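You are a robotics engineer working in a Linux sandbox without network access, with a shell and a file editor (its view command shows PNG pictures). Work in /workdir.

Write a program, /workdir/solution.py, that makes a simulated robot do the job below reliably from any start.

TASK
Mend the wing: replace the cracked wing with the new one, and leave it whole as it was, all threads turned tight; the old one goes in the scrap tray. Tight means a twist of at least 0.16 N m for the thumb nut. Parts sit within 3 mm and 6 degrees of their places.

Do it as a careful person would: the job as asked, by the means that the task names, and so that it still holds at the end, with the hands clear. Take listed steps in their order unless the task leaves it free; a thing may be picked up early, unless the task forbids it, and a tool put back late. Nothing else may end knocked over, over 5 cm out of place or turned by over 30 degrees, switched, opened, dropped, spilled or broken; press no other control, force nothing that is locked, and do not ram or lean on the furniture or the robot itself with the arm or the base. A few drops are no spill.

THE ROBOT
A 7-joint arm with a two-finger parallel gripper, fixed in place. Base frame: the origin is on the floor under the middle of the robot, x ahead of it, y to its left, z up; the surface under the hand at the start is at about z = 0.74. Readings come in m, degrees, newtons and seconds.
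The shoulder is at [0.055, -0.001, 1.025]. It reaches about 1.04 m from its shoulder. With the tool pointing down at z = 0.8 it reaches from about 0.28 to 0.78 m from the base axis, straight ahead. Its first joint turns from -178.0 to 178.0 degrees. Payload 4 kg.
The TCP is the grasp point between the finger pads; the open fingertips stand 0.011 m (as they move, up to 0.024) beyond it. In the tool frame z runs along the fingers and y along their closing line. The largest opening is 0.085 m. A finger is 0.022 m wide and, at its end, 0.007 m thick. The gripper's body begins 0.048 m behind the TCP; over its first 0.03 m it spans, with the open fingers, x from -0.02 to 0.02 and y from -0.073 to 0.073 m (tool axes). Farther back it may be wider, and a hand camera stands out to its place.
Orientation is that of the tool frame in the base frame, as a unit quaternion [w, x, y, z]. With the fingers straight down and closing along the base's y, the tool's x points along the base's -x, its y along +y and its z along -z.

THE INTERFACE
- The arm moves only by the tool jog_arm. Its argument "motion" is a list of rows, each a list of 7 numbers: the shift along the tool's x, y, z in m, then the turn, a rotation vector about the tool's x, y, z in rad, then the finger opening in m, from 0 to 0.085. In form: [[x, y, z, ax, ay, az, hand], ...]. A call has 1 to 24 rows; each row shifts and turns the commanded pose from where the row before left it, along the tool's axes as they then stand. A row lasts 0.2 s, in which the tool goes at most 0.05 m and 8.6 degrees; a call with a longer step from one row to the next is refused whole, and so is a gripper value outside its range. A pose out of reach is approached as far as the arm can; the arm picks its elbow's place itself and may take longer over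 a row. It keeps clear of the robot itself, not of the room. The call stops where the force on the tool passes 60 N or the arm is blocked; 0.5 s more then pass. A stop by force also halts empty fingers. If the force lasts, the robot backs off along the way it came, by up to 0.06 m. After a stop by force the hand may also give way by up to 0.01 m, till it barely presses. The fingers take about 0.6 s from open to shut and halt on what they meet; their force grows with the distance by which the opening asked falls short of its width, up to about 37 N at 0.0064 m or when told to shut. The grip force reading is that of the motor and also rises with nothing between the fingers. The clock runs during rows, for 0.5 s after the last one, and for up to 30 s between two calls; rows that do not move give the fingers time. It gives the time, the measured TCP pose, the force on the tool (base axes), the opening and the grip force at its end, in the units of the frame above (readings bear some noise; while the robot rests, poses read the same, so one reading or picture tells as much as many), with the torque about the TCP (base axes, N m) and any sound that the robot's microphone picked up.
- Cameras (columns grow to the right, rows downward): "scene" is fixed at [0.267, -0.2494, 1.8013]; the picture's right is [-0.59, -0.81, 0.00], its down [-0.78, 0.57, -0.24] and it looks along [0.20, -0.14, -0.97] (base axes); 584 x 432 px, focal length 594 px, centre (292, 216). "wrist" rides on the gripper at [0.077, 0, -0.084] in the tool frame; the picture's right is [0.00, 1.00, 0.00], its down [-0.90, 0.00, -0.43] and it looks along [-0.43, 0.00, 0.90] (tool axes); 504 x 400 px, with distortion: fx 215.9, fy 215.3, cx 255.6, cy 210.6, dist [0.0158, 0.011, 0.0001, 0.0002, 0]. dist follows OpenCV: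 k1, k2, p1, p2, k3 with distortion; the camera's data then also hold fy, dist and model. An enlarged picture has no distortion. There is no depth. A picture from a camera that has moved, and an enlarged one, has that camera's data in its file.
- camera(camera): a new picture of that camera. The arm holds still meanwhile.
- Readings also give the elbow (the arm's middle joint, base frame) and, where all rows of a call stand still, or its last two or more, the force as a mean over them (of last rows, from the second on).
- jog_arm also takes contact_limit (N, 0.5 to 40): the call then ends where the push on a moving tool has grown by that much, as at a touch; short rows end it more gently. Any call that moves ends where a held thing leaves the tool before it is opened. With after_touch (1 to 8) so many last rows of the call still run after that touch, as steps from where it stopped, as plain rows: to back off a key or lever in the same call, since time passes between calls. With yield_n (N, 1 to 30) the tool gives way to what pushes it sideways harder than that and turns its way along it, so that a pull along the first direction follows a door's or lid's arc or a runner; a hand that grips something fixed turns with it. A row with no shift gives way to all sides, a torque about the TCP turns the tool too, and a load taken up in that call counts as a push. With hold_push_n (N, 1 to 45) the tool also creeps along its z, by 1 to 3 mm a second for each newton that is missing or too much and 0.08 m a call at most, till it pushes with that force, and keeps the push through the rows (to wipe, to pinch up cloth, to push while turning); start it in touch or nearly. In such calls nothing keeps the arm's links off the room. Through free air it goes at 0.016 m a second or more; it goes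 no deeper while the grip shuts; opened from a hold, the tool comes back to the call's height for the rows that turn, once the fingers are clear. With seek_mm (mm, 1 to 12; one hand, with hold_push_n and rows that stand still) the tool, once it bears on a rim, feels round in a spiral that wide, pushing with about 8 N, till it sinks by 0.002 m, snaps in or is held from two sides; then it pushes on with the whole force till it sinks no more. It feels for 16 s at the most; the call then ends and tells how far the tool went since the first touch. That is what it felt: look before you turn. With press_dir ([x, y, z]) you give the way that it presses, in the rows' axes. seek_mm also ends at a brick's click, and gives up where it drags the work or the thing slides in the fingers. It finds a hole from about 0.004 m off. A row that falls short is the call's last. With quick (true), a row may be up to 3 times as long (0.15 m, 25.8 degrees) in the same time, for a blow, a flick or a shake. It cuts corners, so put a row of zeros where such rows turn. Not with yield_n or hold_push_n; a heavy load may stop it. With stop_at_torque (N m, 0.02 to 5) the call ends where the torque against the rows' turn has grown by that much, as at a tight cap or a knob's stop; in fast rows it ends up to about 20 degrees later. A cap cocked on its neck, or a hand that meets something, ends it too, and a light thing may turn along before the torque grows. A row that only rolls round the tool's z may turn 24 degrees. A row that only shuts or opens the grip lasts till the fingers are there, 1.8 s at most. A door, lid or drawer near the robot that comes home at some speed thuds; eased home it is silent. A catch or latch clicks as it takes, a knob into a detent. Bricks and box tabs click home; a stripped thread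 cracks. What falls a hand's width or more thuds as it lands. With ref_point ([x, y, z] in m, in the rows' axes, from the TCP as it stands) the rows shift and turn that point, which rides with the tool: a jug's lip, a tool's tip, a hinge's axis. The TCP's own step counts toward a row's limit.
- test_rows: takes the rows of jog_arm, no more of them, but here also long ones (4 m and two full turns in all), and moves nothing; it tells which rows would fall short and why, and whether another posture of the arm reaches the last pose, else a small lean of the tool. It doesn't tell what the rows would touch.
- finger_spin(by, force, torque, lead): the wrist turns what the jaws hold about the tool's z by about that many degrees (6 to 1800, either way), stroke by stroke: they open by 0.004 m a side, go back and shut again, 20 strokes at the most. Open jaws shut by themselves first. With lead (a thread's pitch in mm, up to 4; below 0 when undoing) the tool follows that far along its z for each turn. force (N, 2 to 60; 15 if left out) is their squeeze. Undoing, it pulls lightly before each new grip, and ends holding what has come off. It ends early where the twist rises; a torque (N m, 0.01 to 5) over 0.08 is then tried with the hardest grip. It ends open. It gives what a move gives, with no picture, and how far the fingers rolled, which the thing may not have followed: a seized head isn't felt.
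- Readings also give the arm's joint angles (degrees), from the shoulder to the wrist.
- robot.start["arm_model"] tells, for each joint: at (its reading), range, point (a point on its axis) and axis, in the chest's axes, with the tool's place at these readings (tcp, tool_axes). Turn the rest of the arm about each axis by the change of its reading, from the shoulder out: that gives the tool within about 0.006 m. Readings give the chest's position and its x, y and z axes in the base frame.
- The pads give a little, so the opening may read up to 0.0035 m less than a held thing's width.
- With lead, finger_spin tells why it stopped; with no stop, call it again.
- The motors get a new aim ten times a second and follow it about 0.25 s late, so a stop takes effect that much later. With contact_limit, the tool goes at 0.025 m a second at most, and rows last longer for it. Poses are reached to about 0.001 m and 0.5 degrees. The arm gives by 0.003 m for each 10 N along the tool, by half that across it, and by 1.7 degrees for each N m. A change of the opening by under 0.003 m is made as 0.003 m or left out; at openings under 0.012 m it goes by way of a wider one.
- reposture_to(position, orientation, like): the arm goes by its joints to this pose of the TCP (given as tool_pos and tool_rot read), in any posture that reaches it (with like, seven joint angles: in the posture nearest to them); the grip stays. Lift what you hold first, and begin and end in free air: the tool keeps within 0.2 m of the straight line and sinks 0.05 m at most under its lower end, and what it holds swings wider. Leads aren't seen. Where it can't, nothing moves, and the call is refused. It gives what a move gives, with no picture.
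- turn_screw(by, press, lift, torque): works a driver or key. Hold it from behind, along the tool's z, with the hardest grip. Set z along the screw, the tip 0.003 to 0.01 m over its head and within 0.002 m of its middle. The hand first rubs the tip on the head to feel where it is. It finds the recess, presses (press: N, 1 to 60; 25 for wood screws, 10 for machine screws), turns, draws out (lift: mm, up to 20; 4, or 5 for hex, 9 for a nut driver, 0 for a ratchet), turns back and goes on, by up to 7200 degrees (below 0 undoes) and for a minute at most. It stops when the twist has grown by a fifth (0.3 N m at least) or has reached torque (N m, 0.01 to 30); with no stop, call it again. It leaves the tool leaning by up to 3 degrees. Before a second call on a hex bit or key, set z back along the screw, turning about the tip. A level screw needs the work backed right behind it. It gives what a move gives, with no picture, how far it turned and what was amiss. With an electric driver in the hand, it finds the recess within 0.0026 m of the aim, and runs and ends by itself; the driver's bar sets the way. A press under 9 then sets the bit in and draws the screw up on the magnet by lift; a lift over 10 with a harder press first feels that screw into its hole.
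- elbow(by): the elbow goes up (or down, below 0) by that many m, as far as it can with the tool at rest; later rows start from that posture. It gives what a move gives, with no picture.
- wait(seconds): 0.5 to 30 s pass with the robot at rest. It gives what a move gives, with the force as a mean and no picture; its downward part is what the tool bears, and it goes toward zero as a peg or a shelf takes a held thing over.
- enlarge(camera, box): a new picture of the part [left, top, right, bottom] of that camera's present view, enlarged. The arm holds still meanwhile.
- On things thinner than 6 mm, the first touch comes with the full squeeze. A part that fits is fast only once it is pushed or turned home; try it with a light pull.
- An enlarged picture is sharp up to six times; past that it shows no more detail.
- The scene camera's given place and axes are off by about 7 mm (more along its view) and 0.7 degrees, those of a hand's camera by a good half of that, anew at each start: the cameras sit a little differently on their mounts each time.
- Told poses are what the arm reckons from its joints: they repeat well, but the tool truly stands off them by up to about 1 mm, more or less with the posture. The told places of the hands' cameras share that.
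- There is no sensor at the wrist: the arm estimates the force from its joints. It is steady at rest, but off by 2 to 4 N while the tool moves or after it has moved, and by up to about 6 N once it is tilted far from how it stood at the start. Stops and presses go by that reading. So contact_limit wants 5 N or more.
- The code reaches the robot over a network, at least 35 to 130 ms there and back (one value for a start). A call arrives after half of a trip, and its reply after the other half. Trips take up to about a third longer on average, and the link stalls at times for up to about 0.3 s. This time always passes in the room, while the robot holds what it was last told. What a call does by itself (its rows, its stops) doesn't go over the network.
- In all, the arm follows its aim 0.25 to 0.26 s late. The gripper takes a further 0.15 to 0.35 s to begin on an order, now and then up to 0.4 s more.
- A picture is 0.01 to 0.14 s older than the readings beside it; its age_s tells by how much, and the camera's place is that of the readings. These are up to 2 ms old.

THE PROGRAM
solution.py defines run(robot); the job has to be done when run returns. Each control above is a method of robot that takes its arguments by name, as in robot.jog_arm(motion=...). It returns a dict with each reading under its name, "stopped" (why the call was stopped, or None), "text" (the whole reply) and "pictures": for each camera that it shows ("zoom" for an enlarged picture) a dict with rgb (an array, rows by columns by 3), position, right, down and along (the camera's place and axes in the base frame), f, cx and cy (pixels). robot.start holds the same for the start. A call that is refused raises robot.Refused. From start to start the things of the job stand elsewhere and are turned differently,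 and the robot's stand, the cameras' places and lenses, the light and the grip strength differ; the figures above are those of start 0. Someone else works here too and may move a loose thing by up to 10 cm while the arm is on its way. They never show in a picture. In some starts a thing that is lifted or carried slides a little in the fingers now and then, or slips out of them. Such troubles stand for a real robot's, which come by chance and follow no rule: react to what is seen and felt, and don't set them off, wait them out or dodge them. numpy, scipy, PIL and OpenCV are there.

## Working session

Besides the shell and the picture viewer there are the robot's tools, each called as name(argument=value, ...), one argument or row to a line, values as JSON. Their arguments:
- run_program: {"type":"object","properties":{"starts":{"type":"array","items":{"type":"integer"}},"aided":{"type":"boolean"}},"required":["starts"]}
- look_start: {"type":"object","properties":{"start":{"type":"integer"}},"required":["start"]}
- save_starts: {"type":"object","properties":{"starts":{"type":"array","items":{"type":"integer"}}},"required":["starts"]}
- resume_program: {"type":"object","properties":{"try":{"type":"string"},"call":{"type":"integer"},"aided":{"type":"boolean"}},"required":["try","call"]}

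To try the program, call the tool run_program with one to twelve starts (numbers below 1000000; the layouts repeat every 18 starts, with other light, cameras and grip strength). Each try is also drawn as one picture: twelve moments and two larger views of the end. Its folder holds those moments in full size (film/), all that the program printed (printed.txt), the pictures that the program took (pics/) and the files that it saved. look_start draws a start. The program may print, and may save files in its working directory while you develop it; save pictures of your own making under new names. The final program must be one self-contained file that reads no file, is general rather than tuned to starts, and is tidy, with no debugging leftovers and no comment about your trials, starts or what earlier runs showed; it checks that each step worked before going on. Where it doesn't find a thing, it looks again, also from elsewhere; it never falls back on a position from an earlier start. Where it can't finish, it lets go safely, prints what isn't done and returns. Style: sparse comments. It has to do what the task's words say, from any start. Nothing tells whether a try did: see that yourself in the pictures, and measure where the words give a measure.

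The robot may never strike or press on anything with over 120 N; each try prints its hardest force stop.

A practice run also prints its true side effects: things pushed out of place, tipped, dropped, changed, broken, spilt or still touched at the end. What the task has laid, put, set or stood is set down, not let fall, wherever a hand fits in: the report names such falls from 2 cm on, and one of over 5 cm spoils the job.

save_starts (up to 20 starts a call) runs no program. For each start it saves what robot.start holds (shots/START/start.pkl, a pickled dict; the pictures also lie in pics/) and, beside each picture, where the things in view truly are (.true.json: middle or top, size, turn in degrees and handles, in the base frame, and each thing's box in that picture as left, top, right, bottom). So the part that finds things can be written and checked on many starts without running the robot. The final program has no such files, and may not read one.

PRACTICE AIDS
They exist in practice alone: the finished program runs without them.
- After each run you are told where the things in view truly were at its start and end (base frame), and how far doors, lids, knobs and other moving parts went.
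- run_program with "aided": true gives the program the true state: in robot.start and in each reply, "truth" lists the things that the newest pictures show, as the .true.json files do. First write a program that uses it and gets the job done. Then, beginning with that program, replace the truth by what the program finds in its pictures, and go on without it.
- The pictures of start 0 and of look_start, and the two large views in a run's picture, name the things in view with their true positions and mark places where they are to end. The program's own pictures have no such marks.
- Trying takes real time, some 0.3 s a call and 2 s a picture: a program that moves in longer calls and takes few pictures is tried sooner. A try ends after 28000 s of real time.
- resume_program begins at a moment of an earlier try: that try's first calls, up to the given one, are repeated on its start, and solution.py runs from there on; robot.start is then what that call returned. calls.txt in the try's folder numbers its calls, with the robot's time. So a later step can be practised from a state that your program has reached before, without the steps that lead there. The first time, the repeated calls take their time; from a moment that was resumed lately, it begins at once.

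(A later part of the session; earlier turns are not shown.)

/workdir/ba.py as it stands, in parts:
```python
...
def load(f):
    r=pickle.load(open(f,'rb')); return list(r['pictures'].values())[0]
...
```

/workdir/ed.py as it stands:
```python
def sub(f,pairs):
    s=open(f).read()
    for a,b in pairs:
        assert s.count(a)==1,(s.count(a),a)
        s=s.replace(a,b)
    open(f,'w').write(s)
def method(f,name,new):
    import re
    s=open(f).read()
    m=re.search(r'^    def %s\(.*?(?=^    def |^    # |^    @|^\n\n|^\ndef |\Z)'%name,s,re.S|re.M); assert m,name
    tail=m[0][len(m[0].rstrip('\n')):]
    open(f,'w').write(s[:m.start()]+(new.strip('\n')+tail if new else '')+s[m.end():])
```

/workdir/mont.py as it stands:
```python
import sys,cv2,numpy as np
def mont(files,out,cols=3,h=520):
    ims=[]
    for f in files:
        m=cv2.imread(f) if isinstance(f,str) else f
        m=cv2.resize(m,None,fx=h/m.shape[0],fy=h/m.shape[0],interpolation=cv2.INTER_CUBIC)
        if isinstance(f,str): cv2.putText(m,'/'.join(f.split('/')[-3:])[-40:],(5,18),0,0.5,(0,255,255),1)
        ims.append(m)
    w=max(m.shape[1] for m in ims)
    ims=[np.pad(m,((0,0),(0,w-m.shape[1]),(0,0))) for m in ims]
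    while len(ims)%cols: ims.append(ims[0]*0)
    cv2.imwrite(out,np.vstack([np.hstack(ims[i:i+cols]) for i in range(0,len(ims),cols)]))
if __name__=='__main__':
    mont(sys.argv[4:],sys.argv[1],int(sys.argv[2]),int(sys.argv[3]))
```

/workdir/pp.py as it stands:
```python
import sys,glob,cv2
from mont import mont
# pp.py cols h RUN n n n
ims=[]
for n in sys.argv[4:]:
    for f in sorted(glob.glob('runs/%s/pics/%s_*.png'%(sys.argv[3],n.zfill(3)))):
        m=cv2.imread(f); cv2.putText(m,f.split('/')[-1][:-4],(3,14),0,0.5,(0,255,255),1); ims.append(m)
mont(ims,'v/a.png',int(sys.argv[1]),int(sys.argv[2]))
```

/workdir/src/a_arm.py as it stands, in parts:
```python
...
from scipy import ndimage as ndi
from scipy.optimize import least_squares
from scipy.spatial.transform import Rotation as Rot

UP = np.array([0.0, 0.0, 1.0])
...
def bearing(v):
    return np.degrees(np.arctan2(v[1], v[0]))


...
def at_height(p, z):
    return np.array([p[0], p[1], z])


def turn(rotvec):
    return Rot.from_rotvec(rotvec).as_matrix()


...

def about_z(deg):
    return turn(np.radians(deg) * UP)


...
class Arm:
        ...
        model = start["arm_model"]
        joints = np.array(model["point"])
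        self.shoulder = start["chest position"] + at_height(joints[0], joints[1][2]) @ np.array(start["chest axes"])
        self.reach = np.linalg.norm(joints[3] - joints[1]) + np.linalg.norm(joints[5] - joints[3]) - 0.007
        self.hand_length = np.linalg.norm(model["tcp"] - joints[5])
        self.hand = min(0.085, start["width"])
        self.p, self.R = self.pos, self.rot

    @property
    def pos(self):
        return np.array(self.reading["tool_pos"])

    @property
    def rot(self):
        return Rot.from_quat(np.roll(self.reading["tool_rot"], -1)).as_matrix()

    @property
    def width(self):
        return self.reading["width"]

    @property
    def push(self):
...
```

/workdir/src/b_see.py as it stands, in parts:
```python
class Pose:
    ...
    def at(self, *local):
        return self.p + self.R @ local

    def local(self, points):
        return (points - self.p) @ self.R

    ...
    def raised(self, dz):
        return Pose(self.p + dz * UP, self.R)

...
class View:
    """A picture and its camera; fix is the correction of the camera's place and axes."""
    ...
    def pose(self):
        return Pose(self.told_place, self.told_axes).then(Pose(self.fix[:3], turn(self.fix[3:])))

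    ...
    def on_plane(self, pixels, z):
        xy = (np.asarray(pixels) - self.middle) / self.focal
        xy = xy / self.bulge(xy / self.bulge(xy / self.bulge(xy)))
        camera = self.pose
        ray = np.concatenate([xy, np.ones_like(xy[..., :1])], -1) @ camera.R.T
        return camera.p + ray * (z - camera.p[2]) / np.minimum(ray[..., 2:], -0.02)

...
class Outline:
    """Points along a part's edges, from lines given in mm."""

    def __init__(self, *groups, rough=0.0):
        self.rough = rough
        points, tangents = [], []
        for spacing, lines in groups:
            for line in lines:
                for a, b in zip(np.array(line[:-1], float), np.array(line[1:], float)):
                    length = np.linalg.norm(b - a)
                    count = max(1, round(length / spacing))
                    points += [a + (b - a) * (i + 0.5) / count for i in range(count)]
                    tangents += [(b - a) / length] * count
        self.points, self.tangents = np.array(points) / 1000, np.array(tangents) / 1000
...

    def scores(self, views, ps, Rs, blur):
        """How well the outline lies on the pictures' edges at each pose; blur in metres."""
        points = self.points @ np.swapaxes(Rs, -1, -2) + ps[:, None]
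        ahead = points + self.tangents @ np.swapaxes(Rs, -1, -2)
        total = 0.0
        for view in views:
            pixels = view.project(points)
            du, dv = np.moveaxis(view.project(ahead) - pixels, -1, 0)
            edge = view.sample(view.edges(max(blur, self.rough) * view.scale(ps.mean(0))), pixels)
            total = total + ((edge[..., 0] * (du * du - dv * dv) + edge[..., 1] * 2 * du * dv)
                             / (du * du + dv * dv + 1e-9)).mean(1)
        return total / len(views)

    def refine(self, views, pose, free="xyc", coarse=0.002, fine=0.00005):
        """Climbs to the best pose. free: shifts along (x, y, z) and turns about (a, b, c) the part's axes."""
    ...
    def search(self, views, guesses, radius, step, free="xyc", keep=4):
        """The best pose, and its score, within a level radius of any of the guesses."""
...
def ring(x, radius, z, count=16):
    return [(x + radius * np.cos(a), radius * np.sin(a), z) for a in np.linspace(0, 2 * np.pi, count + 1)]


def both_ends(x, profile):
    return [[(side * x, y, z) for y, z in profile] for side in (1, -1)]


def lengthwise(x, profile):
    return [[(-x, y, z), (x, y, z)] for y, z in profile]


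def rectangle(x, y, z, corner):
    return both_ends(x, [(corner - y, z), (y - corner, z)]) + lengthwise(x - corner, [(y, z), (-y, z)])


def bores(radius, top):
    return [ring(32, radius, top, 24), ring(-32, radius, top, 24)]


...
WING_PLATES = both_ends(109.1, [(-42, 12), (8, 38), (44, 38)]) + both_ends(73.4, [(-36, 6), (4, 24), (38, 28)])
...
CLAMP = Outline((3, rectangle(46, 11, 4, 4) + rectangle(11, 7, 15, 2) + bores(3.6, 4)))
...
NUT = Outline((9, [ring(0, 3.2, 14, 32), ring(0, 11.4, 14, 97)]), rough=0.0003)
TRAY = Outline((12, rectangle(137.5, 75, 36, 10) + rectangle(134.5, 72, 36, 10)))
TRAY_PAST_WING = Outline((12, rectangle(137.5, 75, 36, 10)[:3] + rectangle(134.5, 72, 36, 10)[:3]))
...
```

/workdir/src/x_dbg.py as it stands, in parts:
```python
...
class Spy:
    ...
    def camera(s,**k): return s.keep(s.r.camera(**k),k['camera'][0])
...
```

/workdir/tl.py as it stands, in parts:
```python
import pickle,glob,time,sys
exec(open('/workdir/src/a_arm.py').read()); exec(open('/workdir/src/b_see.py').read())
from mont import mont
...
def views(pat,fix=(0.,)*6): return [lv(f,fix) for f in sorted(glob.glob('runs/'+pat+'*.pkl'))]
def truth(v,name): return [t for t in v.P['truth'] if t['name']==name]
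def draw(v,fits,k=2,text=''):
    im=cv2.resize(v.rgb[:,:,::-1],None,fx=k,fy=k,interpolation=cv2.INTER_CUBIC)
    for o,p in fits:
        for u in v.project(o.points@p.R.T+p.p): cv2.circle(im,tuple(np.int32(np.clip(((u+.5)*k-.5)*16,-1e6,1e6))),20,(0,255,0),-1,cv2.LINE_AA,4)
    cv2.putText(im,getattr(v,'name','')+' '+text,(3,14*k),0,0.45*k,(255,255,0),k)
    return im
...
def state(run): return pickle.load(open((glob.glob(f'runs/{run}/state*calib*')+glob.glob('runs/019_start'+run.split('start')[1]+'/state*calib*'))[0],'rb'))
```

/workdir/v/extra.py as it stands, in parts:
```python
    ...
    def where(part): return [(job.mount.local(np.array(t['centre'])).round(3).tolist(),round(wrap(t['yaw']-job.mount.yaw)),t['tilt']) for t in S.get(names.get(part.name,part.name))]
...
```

View /workdir/v/a.png

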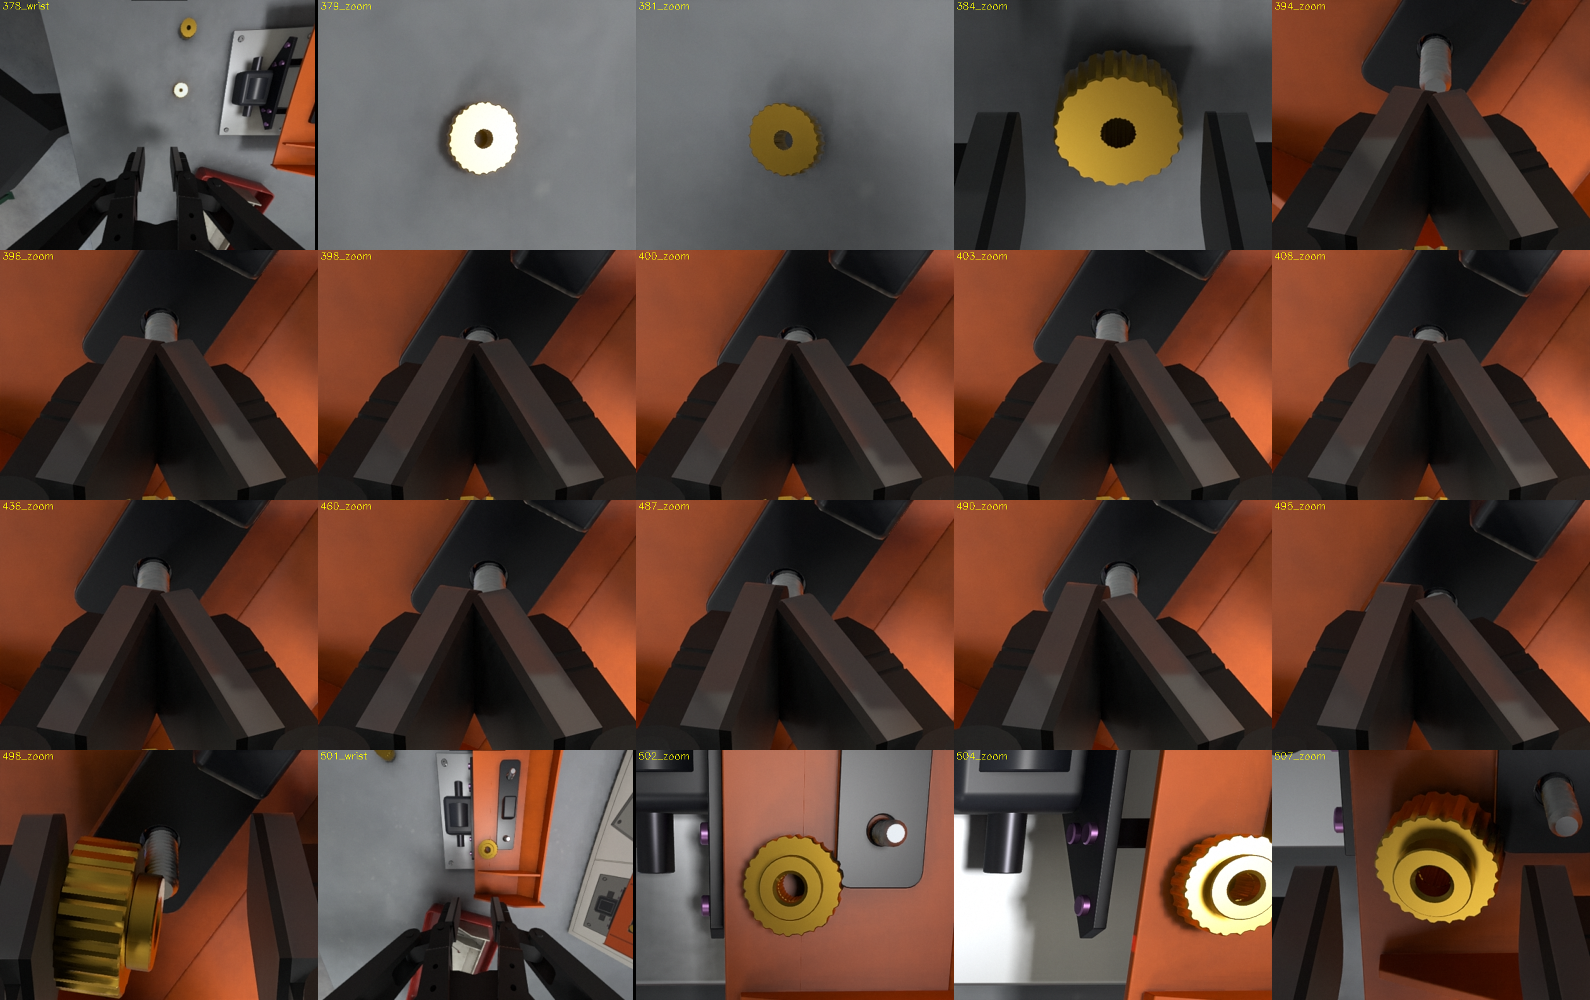

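```bash
cd /workdir && cp solution.py good_028.py && cat > solution.py <<'E'
def run(robot):
    r=robot.start
    print({k:v for k,v in r.items() if k in('clock','tool_pos','contact_force','width','grasp_force','stopped')})
    r=robot.camera(camera='wrist')
    print([(t['name'],t['centre'],t['tilt']) for t in r['truth'] if t['name']=='thumb nut'])
E
```

```text
(no output)
```

resume_program(
  try="028_start108",
  call=341,
  aided=true,
)

```text
start 108: the program ran to its end; ended at 637 s after 1 calls; force stops 0; side effects: wg nut is still touched; picture: runs/029_start108/film.png
truly, at the start (base frame, m): new wing middle [0.668, -0.238, 0.759], turned 111.0 degrees; wing clamp middle [0.513, -0.371, 0.82], turned -135.0 degrees; thumb nut middle [0.535, -0.349, 0.823], turned -135.0 degrees; thumb nut middle [0.49, -0.394, 0.823], turned -135.0 degrees; cracked wing middle [0.513, -0.372, 0.829], turned -135.0 degrees; scrap top [0.229, -0.52, 0.744], turned -152.0 degrees
truly, at the end (base frame, m): new wing middle [0.513, -0.372, 0.829], turned -135.0 degrees; wing clamp middle [0.513, -0.37, 0.82], turned -135.0 degrees; thumb nut middle [0.457, -0.193, 0.747], turned 171.0 degrees; thumb nut middle [0.391, -0.251, 0.747], turned 30.0 degrees; cracked wing middle [0.234, -0.528, 0.763], turned -153.0 degrees; scrap top [0.229, -0.52, 0.744], turned -152.0 degrees; scrap tray middle [0.229, -0.52, 0.758], turned -152.0 degrees; wing leaflet middle [0.686, -0.575, 0.873], turned -138.0 degrees
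{'stopped': None, 'clock': 636.9, 'tool_pos': [0.3909, -0.2504, 0.7646], 'contact_force': [0.5, 0.5, 0.1], 'width': 0.0232, 'grasp_force': 43.3}
[('thumb nut', [0.457, -0.193, 0.747], 0), ('thumb nut', [0.391, -0.251, 0.747], 2)]
```

resume_program(
  try="028_start108",
  call=342,
  aided=true,
)

```text
start 108: the program ran to its end; ended at 638 s after 1 calls; force stops 0; side effects: wg nut is still touched; picture: runs/030_start108/film.png
truly, at the start (base frame, m): new wing middle [0.668, -0.238, 0.759], turned 111.0 degrees; wing clamp middle [0.513, -0.371, 0.82], turned -135.0 degrees; thumb nut middle [0.535, -0.349, 0.823], turned -135.0 degrees; thumb nut middle [0.49, -0.394, 0.823], turned -135.0 degrees; cracked wing middle [0.513, -0.372, 0.829], turned -135.0 degrees; scrap top [0.229, -0.52, 0.744], turned -152.0 degrees
truly, at the end (base frame, m): new wing middle [0.513, -0.372, 0.829], turned -135.0 degrees; wing clamp middle [0.513, -0.37, 0.82], turned -135.0 degrees; thumb nut middle [0.457, -0.193, 0.747], turned 171.0 degrees; thumb nut middle [0.39, -0.25, 0.754], turned 30.0 degrees; cracked wing middle [0.234, -0.528, 0.763], turned -153.0 degrees; scrap top [0.229, -0.52, 0.744], turned -152.0 degrees; scrap tray middle [0.229, -0.52, 0.758], turned -152.0 degrees; wing leaflet middle [0.686, -0.575, 0.873], turned -138.0 degrees
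{'stopped': None, 'clock': 638.1, 'tool_pos': [0.3905, -0.2498, 0.7708], 'contact_force': [-0.5, -0.2, -1.5], 'width': 0.0232, 'grasp_force': 43.8}
[('thumb nut', [0.457, -0.193, 0.747], 0), ('thumb nut', [0.39, -0.25, 0.754], 2)]
```

resume_program(
  try="028_start108",
  call=343,
  aided=true,
)

```text
start 108: the program ran to its end; ended at 641 s after 1 calls; force stops 0; side effects: wg nut is still touched; picture: runs/031_start108/film.png
truly, at the start (base frame, m): new wing middle [0.668, -0.238, 0.759], turned 111.0 degrees; wing clamp middle [0.513, -0.371, 0.82], turned -135.0 degrees; thumb nut middle [0.535, -0.349, 0.823], turned -135.0 degrees; thumb nut middle [0.49, -0.394, 0.823], turned -135.0 degrees; cracked wing middle [0.513, -0.372, 0.829], turned -135.0 degrees; scrap top [0.229, -0.52, 0.744], turned -152.0 degrees
truly, at the end (base frame, m): new wing middle [0.513, -0.372, 0.829], turned -135.0 degrees; wing clamp middle [0.513, -0.37, 0.82], turned -135.0 degrees; thumb nut middle [0.457, -0.193, 0.747], turned 171.0 degrees; thumb nut middle [0.39, -0.25, 0.873], turned 30.0 degrees; cracked wing middle [0.234, -0.528, 0.763], turned -153.0 degrees; scrap top [0.229, -0.52, 0.744], turned -152.0 degrees; scrap tray middle [0.229, -0.52, 0.758], turned -152.0 degrees; wing leaflet middle [0.686, -0.575, 0.873], turned -138.0 degrees
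{'stopped': None, 'clock': 641.1, 'tool_pos': [0.3906, -0.2495, 0.89], 'contact_force': [0.3, 0.4, -1.3], 'width': 0.0232, 'grasp_force': 43.8}
[('thumb nut', [0.457, -0.193, 0.747], 0), ('thumb nut', [0.39, -0.25, 0.873], 2)]
```

resume_program(
  try="028_start108",
  call=344,
  aided=true,
)

```text
start 108: the program ran to its end; ended at 645 s after 1 calls; force stops 0; side effects: wg nut is still touched; picture: runs/032_start108/film.png
truly, at the start (base frame, m): new wing middle [0.668, -0.238, 0.759], turned 111.0 degrees; wing clamp middle [0.513, -0.371, 0.82], turned -135.0 degrees; thumb nut middle [0.535, -0.349, 0.823], turned -135.0 degrees; thumb nut middle [0.49, -0.394, 0.823], turned -135.0 degrees; cracked wing middle [0.513, -0.372, 0.829], turned -135.0 degrees; scrap top [0.229, -0.52, 0.744], turned -152.0 degrees
truly, at the end (base frame, m): new wing middle [0.513, -0.372, 0.829], turned -135.0 degrees; wing clamp middle [0.513, -0.37, 0.82], turned -135.0 degrees; thumb nut middle [0.49, -0.394, 0.873], turned 60.0 degrees; cracked wing middle [0.234, -0.528, 0.763], turned -153.0 degrees; scrap top [0.229, -0.52, 0.744], turned -152.0 degrees; wing leaflet middle [0.686, -0.575, 0.873], turned -138.0 degrees; scrap tray middle [0.229, -0.52, 0.758], turned -152.0 degrees
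{'stopped': None, 'clock': 644.5, 'tool_pos': [0.4906, -0.3937, 0.8898], 'contact_force': [0.5, -1.9, -0.1], 'width': 0.0232, 'grasp_force': 43.3}
[('thumb nut', [0.49, -0.394, 0.873], 2)]
```

resume_program(
  try="028_start108",
  call=345,
  aided=true,
)

```text
start 108: the program ran to its end; ended at 646 s after 1 calls; force stops 0; side effects: wg nut is still touched; picture: runs/033_start108/film.png
truly, at the start (base frame, m): new wing middle [0.668, -0.238, 0.759], turned 111.0 degrees; wing clamp middle [0.513, -0.371, 0.82], turned -135.0 degrees; thumb nut middle [0.535, -0.349, 0.823], turned -135.0 degrees; thumb nut middle [0.49, -0.394, 0.823], turned -135.0 degrees; cracked wing middle [0.513, -0.372, 0.829], turned -135.0 degrees; scrap top [0.229, -0.52, 0.744], turned -152.0 degrees
truly, at the end (base frame, m): new wing middle [0.513, -0.372, 0.829], turned -135.0 degrees; wing clamp middle [0.513, -0.37, 0.82], turned -135.0 degrees; thumb nut middle [0.49, -0.394, 0.849], turned 60.0 degrees; cracked wing middle [0.234, -0.528, 0.763], turned -153.0 degrees; scrap top [0.229, -0.52, 0.744], turned -152.0 degrees; wing leaflet middle [0.686, -0.575, 0.873], turned -138.0 degrees; scrap tray middle [0.229, -0.52, 0.758], turned -152.0 degrees
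{'stopped': None, 'clock': 645.7, 'tool_pos': [0.4902, -0.3932, 0.8663], 'contact_force': [-1.0, 0.4, -0.6], 'width': 0.0232, 'grasp_force': 43.3}
[('thumb nut', [0.49, -0.394, 0.849], 2)]
```

```bash
cd /workdir && cat > cm.py <<'E'
import sys,glob
r='runs/'+sys.argv[1]
C=[l.split() for l in open(r+'/calls.txt') if 'camera' in l or 'enlarge' in l]
P=[f.split('/')[-1][:-4] for f in sorted(glob.glob(r+'/pics/*.png'))][2:]
print(len(C),len(P)); print(' '.join('%s%s=%s'%(c[0],c[3][0],p[:5]) for c,p in zip(C,P)))
E
python3 cm.py 028_start108; ls runs/033_start108/pics; cat runs/028_start108/pics/394_zoom.json; echo; cat runs/028_start108/pics/396_zoom.json
```

```text
128 128
4c=005_w 7c=009_w 8e=010_z 10e=013_z 12e=015_z 14e=017_z 16e=020_z 20e=025_z 22e=028_z 24e=030_z 26e=032_z 28c=035_w 33e=041_z 44e=057_z 60e=078_z 71e=093_z 82e=107_z 86e=112_z 89e=115_z 95e=122_z 101c=128_w 109c=138_w 115e=144_z 128e=160_z 144e=178_z 160e=196_z 176e=214_z 183e=222_z 186e=225_z 192e=232_z 199c=239_w 207c=248_w 210e=251_z 216c=258_w 224c=266_w 226c=268_w 227e=269_z 229e=271_z 234e=277_z 243c=286_w 253c=297_w 254e=298_z 257e=301_z 259c=303_w 260e=304_z 262e=306_z 265c=310_w 268c=313_w 269e=314_z 271e=316_z 274e=319_z 284e=330_z 286e=332_z 293c=339_w 294e=340_z 296e=342_z 298c=344_w 299e=345_z 301e=347_z 304e=350_z 314e=361_z 316e=363_z 325c=372_w 326e=373_z 328e=375_z 330c=378_w 331e=379_z 333e=381_z 336e=384_z 346e=394_z 348e=396_z 350e=398_z 352e=400_z 355e=403_z 357e=405_z 359e=408_z 362e=411_z 364e=413_z 366e=415_z 369e=418_z 374e=423_z 376e=425_z 379e=428_z 382e=431_z 384e=433_z 387e=436_z 391e=440_z 393e=442_z 396e=445_z 398e=448_z 400e=450_z 403e=453_z 405e=455_z 407e=457_z 410e=460_z 412e=462_z 414e=464_z 417e=467_z 419e=469_z 421e=471_z 424e=474_z 428e=478_z 430e=480_z 433e=483_z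 435e=485_z 437e=487_z 440e=490_z 444e=495_z 447e=498_z 450c=501_w 451e=502_z 453e=504_z 456e=507_z 461c=512_w 462e=513_z 464e=515_z 470c=521_w 471e=522_z 473e=524_z 476e=528_z 482c=534_w 483e=535_z 485e=537_z 488e=540_z 494c=546_w 495e=547_z 497e=549_z 500e=552_z
396_wrist.json
396_wrist.png
{"position": [0.5105, -0.3196, 0.9512], "right": [0.9664, -0.2567, -0.0016], "down": [-0.231, -0.8723, 0.4309], "along": [-0.112, -0.4162, -0.9024], "f": 1273.2, "cx": 278.9, "cy": -14.3, "age_s": 0.041}
{"position": [0.5109, -0.3198, 0.9412], "right": [0.9664, -0.2569, -0.0012], "down": [-0.2312, -0.872, 0.4315], "along": [-0.1119, -0.4167, -0.9022], "f": 1273.2, "cx": 278.9, "cy": -14.3, "age_s": 0.041}
```

View /workdir/runs/033_start108/pics/396_wrist.png

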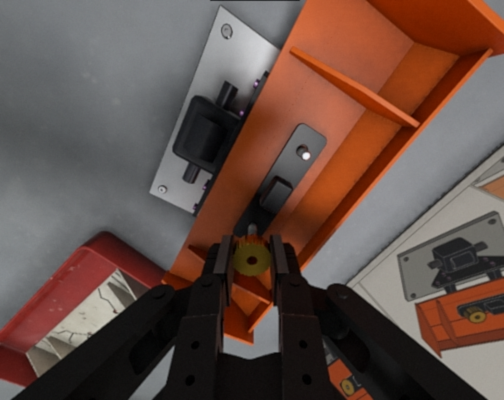

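```bash
cd /workdir && for s in 100 107 110; do python3 cm.py 028_start$s | tail -1 | tr ' ' '\n' | awk -F= 'NR>12{printf "%s ", $0}'; echo; echo; done; grep -v "jog_arm$\|enlarge$\|camera$" runs/028_start10[078]/calls.txt | head -30
```

```text
43e=054_z 55e=070_z 67e=087_z 77e=100_z 93e=119_z 106e=135_z 110e=139_z 117e=147_z 125c=155_w 135c=167_w 141e=173_z 154e=188_z 171e=207_z 185e=223_z 195e=234_z 204e=244_z 208e=248_z 215e=256_z 223c=264_w 233c=275_w 237e=279_z 244c=287_w 254c=297_w 257c=300_w 258e=301_z 261e=304_z 266e=310_z 273c=317_w 278e=322_z 280e=325_z 286c=331_w 287e=332_z 290e=335_z 293c=338_w 294e=339_z 297e=342_z 300c=345_w 303c=349_w 304e=350_z 307e=353_z 311e=357_z 323e=370_z 325e=372_z 335c=382_w 336e=383_z 339e=386_z 342c=389_w 343e=390_z 346e=394_z 350e=398_z 359e=407_z 361e=409_z 370c=419_w 371e=420_z 374e=423_z 377c=426_w 378e=427_z 381e=430_z 385e=434_z 393e=442_z 395e=444_z 402e=452_z 415e=466_z 430e=481_z 442e=494_z 520c=575_w 521e=576_z 524e=579_z 528e=583_z 539e=594_z 541e=596_z 544e=599_z 556e=612_z 568e=625_z 582e=639_z 589e=647_z 623c=681_w 624e=682_z 627e=685_z 630c=689_w 631e=690_z 634e=693_z 637c=696_w 638e=697_z 641e=700_z 644c=703_w 

44e=057_z 61e=079_z 72e=093_z 86e=111_z 97e=124_z 101e=128_z 107e=135_z 113c=142_w 121c=151_w 127e=157_z 140e=172_z 152e=186_z 163e=199_z 174e=211_z 183e=221_z 187e=225_z 193e=232_z 199c=238_w 207c=247_w 210e=250_z 217c=258_w 225c=266_w 227c=268_w 228e=269_z 230e=271_z 233e=275_z 242c=284_w 246e=289_z 251c=294_w 252e=295_z 254e=297_z 256c=299_w 257e=300_z 259e=302_z 261c=304_w 263c=306_w 264e=307_z 266e=309_z 269e=313_z 280e=324_z 282e=326_z 291c=336_w 292e=337_z 294e=339_z 296c=341_w 297e=342_z 299e=344_z 302e=347_z 305c=350_w 306e=351_z 308e=353_z 312c=358_w 313e=359_z 315e=361_z 318e=364_z 326e=372_z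 328e=374_z 337c=384_w 338e=385_z 340e=387_z 342c=389_w 343e=390_z 345e=392_z 348e=395_z 355e=402_z 357e=404_z 366e=414_z 379e=428_z 393e=443_z 407e=457_z 419e=470_z 451c=503_w 452e=504_z 454e=506_z 457e=509_z 465e=518_z 467e=520_z 472e=525_z 484e=538_z 496e=550_z 508e=563_z 519e=574_z 552c=608_w 553e=609_z 555e=611_z 557c=613_w 558e=614_z 560e=616_z 562c=619_w 563e=620_z 565e=622_z 567c=624_w 

43e=055_z 57e=074_z 70e=091_z 81e=105_z 86e=111_z 90e=115_z 96e=122_z 102c=129_w 110c=138_w 115e=143_z 127e=157_z 139e=172_z 153e=188_z 164e=200_z 169e=206_z 172e=209_z 178e=215_z 184c=222_w 189c=227_w 190e=228_z 192e=230_z 194c=232_w 197e=235_z 204c=243_w 213c=253_w 215c=255_w 216e=256_z 218e=258_z 221e=261_z 228c=268_w 229e=269_z 231e=272_z 233c=274_w 234e=275_z 236e=277_z 239e=281_z 246c=288_w 254c=297_w 255e=298_z 257e=300_z 259c=302_w 260e=303_z 262e=305_z 264c=307_w 266c=309_w 267e=310_z 269e=312_z 272e=316_z 282e=326_z 284e=328_z 292c=337_w 293e=338_z 295e=340_z 297c=342_w 298e=343_z 300e=345_z 303e=348_z 311e=357_z 313e=359_z 324c=370_w 325e=371_z 327e=373_z 329c=375_w 330e=376_z 332e=378_z 335e=381_z 343e=390_z 345e=392_z 353e=400_z 356e=403_z 368e=416_z 383e=432_z 396e=446_z 475c=528_w 476e=529_z 478e=531_z 481e=534_z 488e=541_z 490e=543_z 497e=550_z 510e=564_z 522e=577_z 539e=594_z 550e=606_z 582c=639_w 583e=640_z 585e=642_z 587c=644_w 588e=645_z 590e=647_z 592c=649_w 593e=650_z 595e=652_z 597c=654_w 

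runs/028_start100/calls.txt:3 8.7 s elbow
runs/028_start100/calls.txt:6 12.5 s elbow
runs/028_start100/calls.txt:10 19.4 s elbow
runs/028_start100/calls.txt:13 22.4 s elbow
runs/028_start100/calls.txt:16 26.2 s elbow
runs/028_start100/calls.txt:19 32.4 s elbow
runs/028_start100/calls.txt:23 42.2 s elbow
runs/028_start100/calls.txt:26 46.5 s elbow
runs/028_start100/calls.txt:29 49.5 s elbow
runs/028_start100/calls.txt:32 52.3 s elbow
runs/028_start100/calls.txt:35 58.9 s elbow
runs/028_start100/calls.txt:39 65.3 s elbow
runs/028_start100/calls.txt:115 253.2 s elbow
runs/028_start100/calls.txt:124 268.0 s elbow
runs/028_start100/calls.txt:127 270.4 s elbow
runs/028_start100/calls.txt:134 283.3 s elbow
runs/028_start100/calls.txt:138 289.7 s elbow
runs/028_start100/calls.txt:213 470.3 s elbow
runs/028_start100/calls.txt:222 485.2 s elbow
runs/028_start100/calls.txt:225 487.6 s elbow
runs/028_start100/calls.txt:232 500.7 s elbow
runs/028_start100/calls.txt:235 506.6 s elbow
runs/028_start100/calls.txt:243 520.9 s elbow
runs/028_start100/calls.txt:246 523.2 s elbow
runs/028_start100/calls.txt:253 536.4 s elbow
runs/028_start100/calls.txt:256 542.5 s elbow
runs/028_start100/calls.txt:260 546.1 s elbow
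runs/028_start100/calls.txt:264 554.6 s elbow
runs/028_start100/calls.txt:272 570.0 s elbow
runs/028_start100/calls.txt:275 575.0 s elbow
```

```bash
cd /workdir && python3 pp.py 5 250 028_start107 344 347 350 351 353 358 359 364 372 374 && cp v/a.png v/b.png && sed -n '296,330p' runs/028_start107/calls.txt | tr '\n' ';'; python3 pp.py 5 250 028_start107 250 258 266 268 275 284 289 294 295 297;  sed -n '230,252p' runs/028_start107/calls.txt | tr '\n' ';'
```

```text
296 595.5 s camera;297 595.6 s enlarge;298 597.5 s jog_arm;299 597.7 s enlarge;300 600.5 s jog_arm;301 602.8 s jog_arm;302 603.0 s enlarge;303 605.0 s jog_arm;304 606.7 s jog_arm;305 606.8 s camera;306 607.0 s enlarge;307 608.9 s jog_arm;308 609.0 s enlarge;309 613.0 s jog_arm;310 613.8 s jog_arm;311 616.2 s jog_arm;312 616.4 s camera;313 616.6 s enlarge;314 618.5 s jog_arm;315 618.6 s enlarge;316 621.5 s jog_arm;317 623.8 s jog_arm;318 623.9 s enlarge;319 626.0 s jog_arm;320 627.3 s jog_arm;321 628.7 s jog_arm;322 629.9 s jog_arm;323 633.0 s jog_arm;324 636.9 s jog_arm;325 638.1 s jog_arm;326 638.3 s enlarge;327 639.8 s jog_arm;328 640.0 s enlarge;329 641.4 s jog_arm;330 642.6 s jog_arm;230 490.0 s enlarge;231 493.6 s jog_arm;232 494.8 s jog_arm;233 494.9 s enlarge;234 497.0 s jog_arm;235 498.2 s jog_arm;236 499.5 s jog_arm;237 501.2 s jog_arm;238 503.4 s jog_arm;239 504.5 s jog_arm;240 509.9 s jog_arm;241 511.5 s jog_arm;242 511.6 s camera;243 514.9 s jog_arm;244 516.2 s jog_arm;245 521.6 s jog_arm;246 521.8 s enlarge;247 523.4 s jog_arm;248 524.6 s jog_arm;249 525.9 s jog_arm;250 527.9 s jog_arm;251 528.0 s camera;252 528.2 s enlarge;
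```

View /workdir/v/b.png

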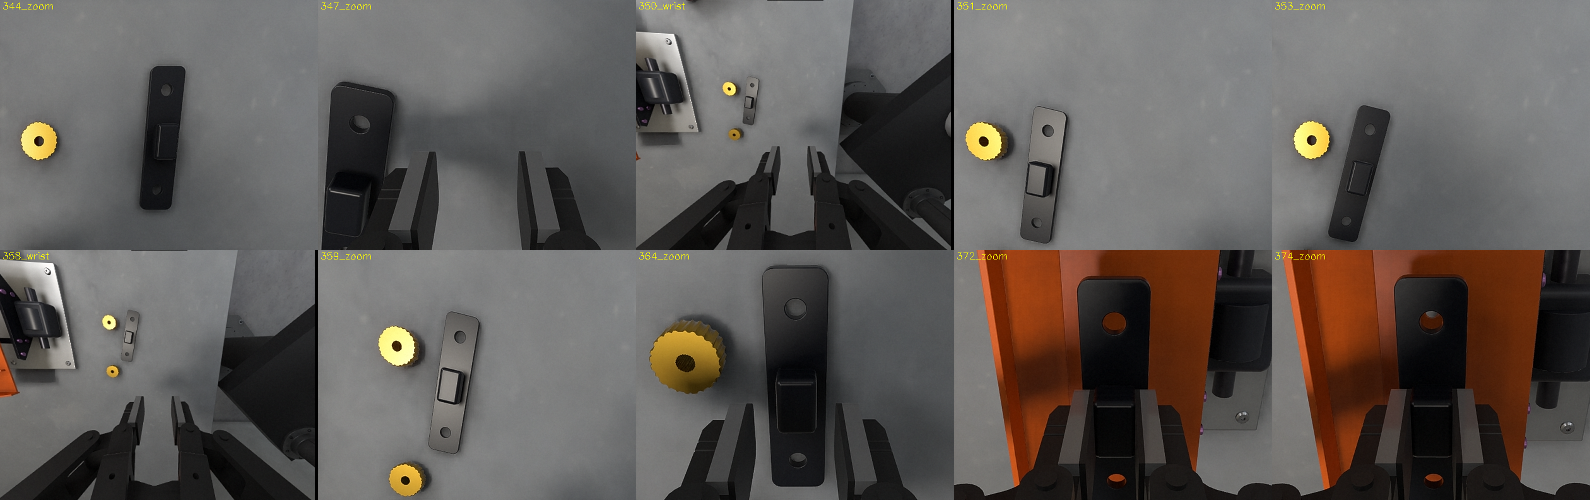

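save_starts(
  starts=[100],
)

```text
shots/100: start.pkl, pics/000_scene.true.json, pics/000_wrist.true.json
```

```bash
cd /workdir && cat >> tl.py <<'E'
import json
def pv(run,n,fix=(0.,)*6):
    f=glob.glob('runs/%s/pics/%03d_[wz]*.png'%(run,n))[0]; J=json.load(open(f[:-4]+'.json')); J['rgb']=cv2.imread(f)[:,:,::-1].copy()
    v=View(J,None,fix); v.name=run+' %d'%n; return v
E
cat > t1.py <<'E'
exec(open('tl.py').read())
st=pickle.load(open('shots/100/start.pkl','rb')); print(st['joint angles'])
vs=[pv('028_start107',n) for n in (342,344)]
c=vs[1].on_plane(np.array([260,220]),0.745)
p,s=CLAMP.search(vs,[Pose(at_height(c,0.74),about_z(y)) for y in range(0,180,5)],0.023,0.002,'xyzc'); print(p.p,p.yaw,s)
vs=[pv('028_start107',n) for n in (351,353)]
for hs in ([0],np.arange(.006,.09,.006)):
    q,s=CLAMP.search(vs,[Pose(at_height(p.p,0.74+z),about_z(y)) for z in hs for y in range(0,180,5)],0.023,0.002,'xyzc'); print(q.p,q.yaw,s)
    q,s=CLAMP.refine(vs,q,'xyzabc',0.002); print(' ',q.p,q.yaw,q.tilt,s)
for n in (347,350,353,358,361,364): v=pv('028_start107',n); print(n,v.pose.p, bearing(v.pose.R[:,0]))
E
python3 t1.py
```

```text
[121.1, -43.5, 80.6, 90.8, 43.1, 95.8, 141.5]
[0.37   0.2263 0.7416] 135.4866665757898 0.6337524056463142
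[0.3805 0.2496 0.7393] 122.50413157955475 0.1570097424974652
  [0.3736 0.2678 0.7499] 123.6892629937078 77.23383736331945 0.4660782703428028
[0.3893 0.2509 0.7839] 123.47746473113439 0.16703288936537924
  [0.382  0.2632 0.7813] 118.812416408455 14.527526923134936 0.28131034646261643
347 [0.4222 0.172  0.8733] -134.71539973121492
350 [0.3431 0.1981 1.0127] -134.53744995284498
353 [0.429  0.2845 1.0132] -134.54109889061894
358 [0.3469 0.2413 1.0136] -134.42203940721183
361 [0.4327 0.3279 1.0134] -134.43394821113964
364 [0.4275 0.2144 0.8747] -147.70977725468995
```

```bash
cd /workdir && cat > t2.py <<'E'
import glob,re,collections
D=collections.defaultdict(list)
for f in glob.glob('runs/019_*/log.txt')+glob.glob('runs/02[0-7]_*/log.txt'):
    L=open(f).read().split('\n'); part=None; inm=None
    for l in L:
        if l.startswith('>  pick'): part=l.split('(')[1].split(',')[0].split()[-1]; part=l.split('(')[1].split(',')[0] if part=='wing' else part
        if l.startswith('>  measure_grasp'): inm=l.split('(')[1].split(')')[0]
        if l.startswith('<  measure_grasp'): inm=None
        if l.startswith('<  at_hand') and inm is not None: D[part,inm].append(float(re.search(r'\),([-\d.]+)\)',l)[1]))
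for k,v in D.items(): print(k,len(v),sorted(v)[:6],sorted(v)[len(v)//2])
exec(open('tl.py').read())
# V fingers
for n in (394,396,398,403,436):
    v=pv('028_start108',n); z=v.pose.p[2]-0.0849-0.0256
    c=v.on_plane(np.array([255,270]),z+0.014)
    p,s=NUT.search([v],[Pose(at_height(c,z+dz),np.eye(3)) for dz in np.arange(-.011,.005,.001)],0.002,0.001,'xyz',keep=2); print(n,s)
vs=[pv('028_start108',n) for n in (502,504,513,515)]
c=np.array([.466,-.388,.826])
p,s=NUT.search(vs,[Pose(c-UP*dz,np.eye(3)) for dz in (0.01,0.014,0.018)],0.01,0.001,'xyz'); print(p.p,s)
for r0,rs in ((11.4,np.arange(11,12,.1)),(7,np.arange(6.4,7.6,.1)),(3.2,np.arange(2.8,3.9,.1))):
    print(max((round(float(q[1]),2),round(r,1),q[0].p.round(4).tolist()) for r in rs for dz in (0,0.003) for q in [Outline((9,[ring(0,r,14,48)]),rough=.0003).refine(vs,p.raised(dz),'xyz',0.0005)]))
E
python3 t2.py
```

```text
('new wing', '') 25 [0.584, 0.6021, 0.6115, 0.6115, 0.6117, 0.6199] 0.6398
('clamp', '') 26 [0.6233, 0.6465, 0.6678, 0.6702, 0.671, 0.673] 0.6992
('nut', '') 53 [0.2603, 0.2628, 0.2631, 0.2643, 0.2653, 0.2666] 0.2979
('cracked wing', 'z') 2 [0.3973, 0.4958] 0.4958
('new wing', 'z') 2 [0.2708, 0.3325] 0.3325
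('nut', 'z') 11 [0.3022, 0.3045, 0.3097, 0.3106, 0.3108, 0.3112] 0.3112
394 0.07497754721899126
396 0.056276438454630213
398 0.06694881297852798
403 0.06010967271868751
436 0.06038448769592515
[ 0.4616 -0.3865  0.8064] 0.34967377501730473
(0.43, np.float64(11.9), [0.4619, -0.3872, 0.8018])
(0.62, np.float64(7.5), [0.4614, -0.387, 0.8057])
(0.68, np.float64(3.8), [0.4611, -0.3868, 0.8061])
```

```bash
cd /workdir && cp -r src src_028 && cat > e1.py <<'E'
from ed import *
sub('src/a_arm.py',[("from scipy.optimize import least_squares\n","from scipy.optimize import least_squares\nfrom scipy.spatial import ConvexHull\n"),
("def about_z(deg):","def about_x(deg):\n    return turn([np.radians(deg), 0, 0])\n\n\ndef about_z(deg):")])
sub('src/b_see.py',[
('''    """Points along a part's edges, from lines given in mm."""

    def __init__(self, *groups, rough=0.0):
        self.rough = rough
''','''    """Points along a part's edges, from lines given in mm. Convex solids, given by their corners, may hide some."""

    def __init__(self, *groups, solids=(), rough=0.0):
        self.rough = rough
        self.solids = [ConvexHull(np.vstack(corners) / 1000).equations for corners in solids]
'''),
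('''    def scores(self, views, ps, Rs, blur):''','''    def shown(self, view, pose):
        rays = pose.local(view.pose.p) - self.points
        shown = np.ones(len(rays), bool)
        for faces in self.solids:
            rate = rays @ faces[:, :3].T + 1e-12
            crossing = -(self.points @ faces[:, :3].T + faces[:, 3] + 0.0003) / rate
            shown &= np.where(rate < 0, crossing, 0).max(1) >= np.where(rate > 0, crossing, 1).min(1)
        return shown

    def scores(self, views, ps, Rs, blur):'''),
('''        points = self.points @ np.swapaxes(Rs, -1, -2) + ps[:, None]
        ahead = points + self.tangents @ np.swapaxes(Rs, -1, -2)
        total = 0.0
        for view in views:
''','''        total = 0.0
        for view in views:
            shown = self.shown(view, Pose(ps.mean(0), Rs[0]))
            points = self.points[shown] @ np.swapaxes(Rs, -1, -2) + ps[:, None]
            ahead = points + self.tangents[shown] @ np.swapaxes(Rs, -1, -2)
'''),
('''TRAY = Outline(''','''WHOLE_NUT = Outline((9, [ring(0, 3.2, 14), ring(0, 11.5, 14, 37), ring(0, 11.5, 4, 37), ring(0, 7.5, 0, 32), ring(0, 3.8, 0)]),
                    (1, both_ends(11.7, [(0, 4), (0, 14)]) + both_ends(7.5, [(0, 0), (0, 4)])), rough=0.0003,
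                    solids=[ring(0, 11.5, 4) + ring(0, 11.5, 14), ring(0, 7.5, 0) + ring(0, 7.5, 5)])
WHOLE_CLAMP = Outline((3, rectangle(46, 11, 0, 4) + rectangle(46, 11, 4, 4) + rectangle(11, 7, 15, 2) + bores(3.6, 0)
                       + bores(3.6, 4) + both_ends(11, [(7, 4), (7, 14)]) + both_ends(11, [(-7, 4), (-7, 14)])),
                      solids=[rectangle(46, 11, 0, 4) + rectangle(46, 11, 4, 4), rectangle(11, 7, 3, 2) + rectangle(11, 7, 15, 2)])
WING_END = [(-42, 0), (-42, 12), (8, 38), (44, 38), (44, 0), (-42, 0)]
WING_SKIN = [[(-40, 0), (-40, 2)], [(20.3, 0), (19.7, 2)], [(40.6, 14), (38.1, 14.8)], [(40.6, 28.7), (38.1, 28.7)]]
WHOLE_WING = Outline((14, lengthwise(108, np.vstack(WING_SKIN))), (6, both_ends(109.1, WING_END) + WING_PLATES[2:]),
                     solids=[both_ends(110, a + b) for a, b in zip(WING_SKIN, WING_SKIN[1:])])
TRAY = Outline('''),
('''    @property
    def tilt(self):''','''    @property
    def roll(self):
        return np.degrees(np.arctan2(self.R[2, 1], self.R[2, 2]))

    @property
    def tilt(self):''')])
E
python3 e1.py
cat > t3.py <<'E'
exec(open('tl.py').read())
fix=np.array(state('019_start18')['fix'])
vs=views('024_start18/p04[78]',fix); T=truth(vs[0],'cracked wing')[0]; print(T)
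c=np.array(T['centre']); ims=[]
def fit(O,vs,places,rolls,yaws,mid,rad,grain):
    out=[]
    for roll in rolls:
        t=time.time()
        G=[Pose(p-R@mid,R) for y in yaws for R in [about_z(y)@about_x(roll)] for p in places]
        p,s=O.search(vs,G,rad,grain,'xyzabc',keep=2); sh=np.mean([O.shown(v,p) for v in vs]); out.append(((s-.3)*sh,p))
        print(roll,'->',p.at(*mid),'y%.0f r%.0f t%.0f s%.2f sh%.2f m%.3f %.1fs'%(p.yaw,p.roll,p.tilt,s,sh,(s-.3)*sh,time.time()-t))
    return max(out,key=lambda o:o[0])[1]
p=fit(WHOLE_WING,vs,[c+UP*d for d in(-.012,0.004)],range(0,360,45),range(0,360,4),np.array([0,0,.019]),0.02,0.004)
ims+=[draw(v,[(WHOLE_WING,p)]) for v in vs]
vs=[pv('028_start108',n) for n in (513,515)]
p=fit(WHOLE_NUT,vs,[np.array([.4616,-.387,.813+d]) for d in(-.004,-.001,.002)],(0,90,180),range(0,360,15),np.array([0,0,.007]),0.008,0.001)
ims+=[draw(v,[(WHOLE_NUT,p)]) for v in vs]
mont(ims,'v/a.png',2,620)
E
python3 t3.py
```

```text
{'name': 'cracked wing', 'centre': [0.544, -0.404, 0.787], 'size': [0.221, 0.086, 0.038], 'yaw': -135.0, 'tilt': 69, 'foot_top_z': [0.74, 0.834]}
0 -> [ 0.5505 -0.4094  0.7972] y46 r9 t10 s0.27 sh0.65 m-0.019 1.9s
45 -> [ 0.5486 -0.4063  0.7916] y45 r41 t41 s0.32 sh0.63 m0.011 3.0s
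90 -> [ 0.5396 -0.3954  0.7786] y45 r89 t89 s0.35 sh0.50 m0.024 1.5s
135 -> [ 0.5421 -0.4018  0.7825] y-134 r137 t137 s0.35 sh0.52 m0.027 1.6s
180 -> [ 0.5409 -0.3994  0.7866] y45 r-152 t152 s0.37 sh0.47 m0.032 2.0s
225 -> [ 0.535  -0.3994  0.7744] y44 r-142 t142 s0.33 sh0.53 m0.016 1.7s
270 -> [ 0.5332 -0.4004  0.7676] y-135 r-87 t87 s0.36 sh0.69 m0.040 2.4s
315 -> [ 0.57   -0.4159  0.794 ] y46 r-37 t37 s0.28 sh0.75 m-0.016 2.2s
0 -> [ 0.4607 -0.3865  0.8119] y59 r6 t6 s0.44 sh0.56 m0.080 1.2s
90 -> [ 0.4581 -0.3841  0.8115] y49 r87 t87 s0.29 sh0.76 m-0.010 1.3s
180 -> [ 0.461  -0.3868  0.8133] y-118 r-179 t179 s0.54 sh0.76 m0.186 1.0s
```

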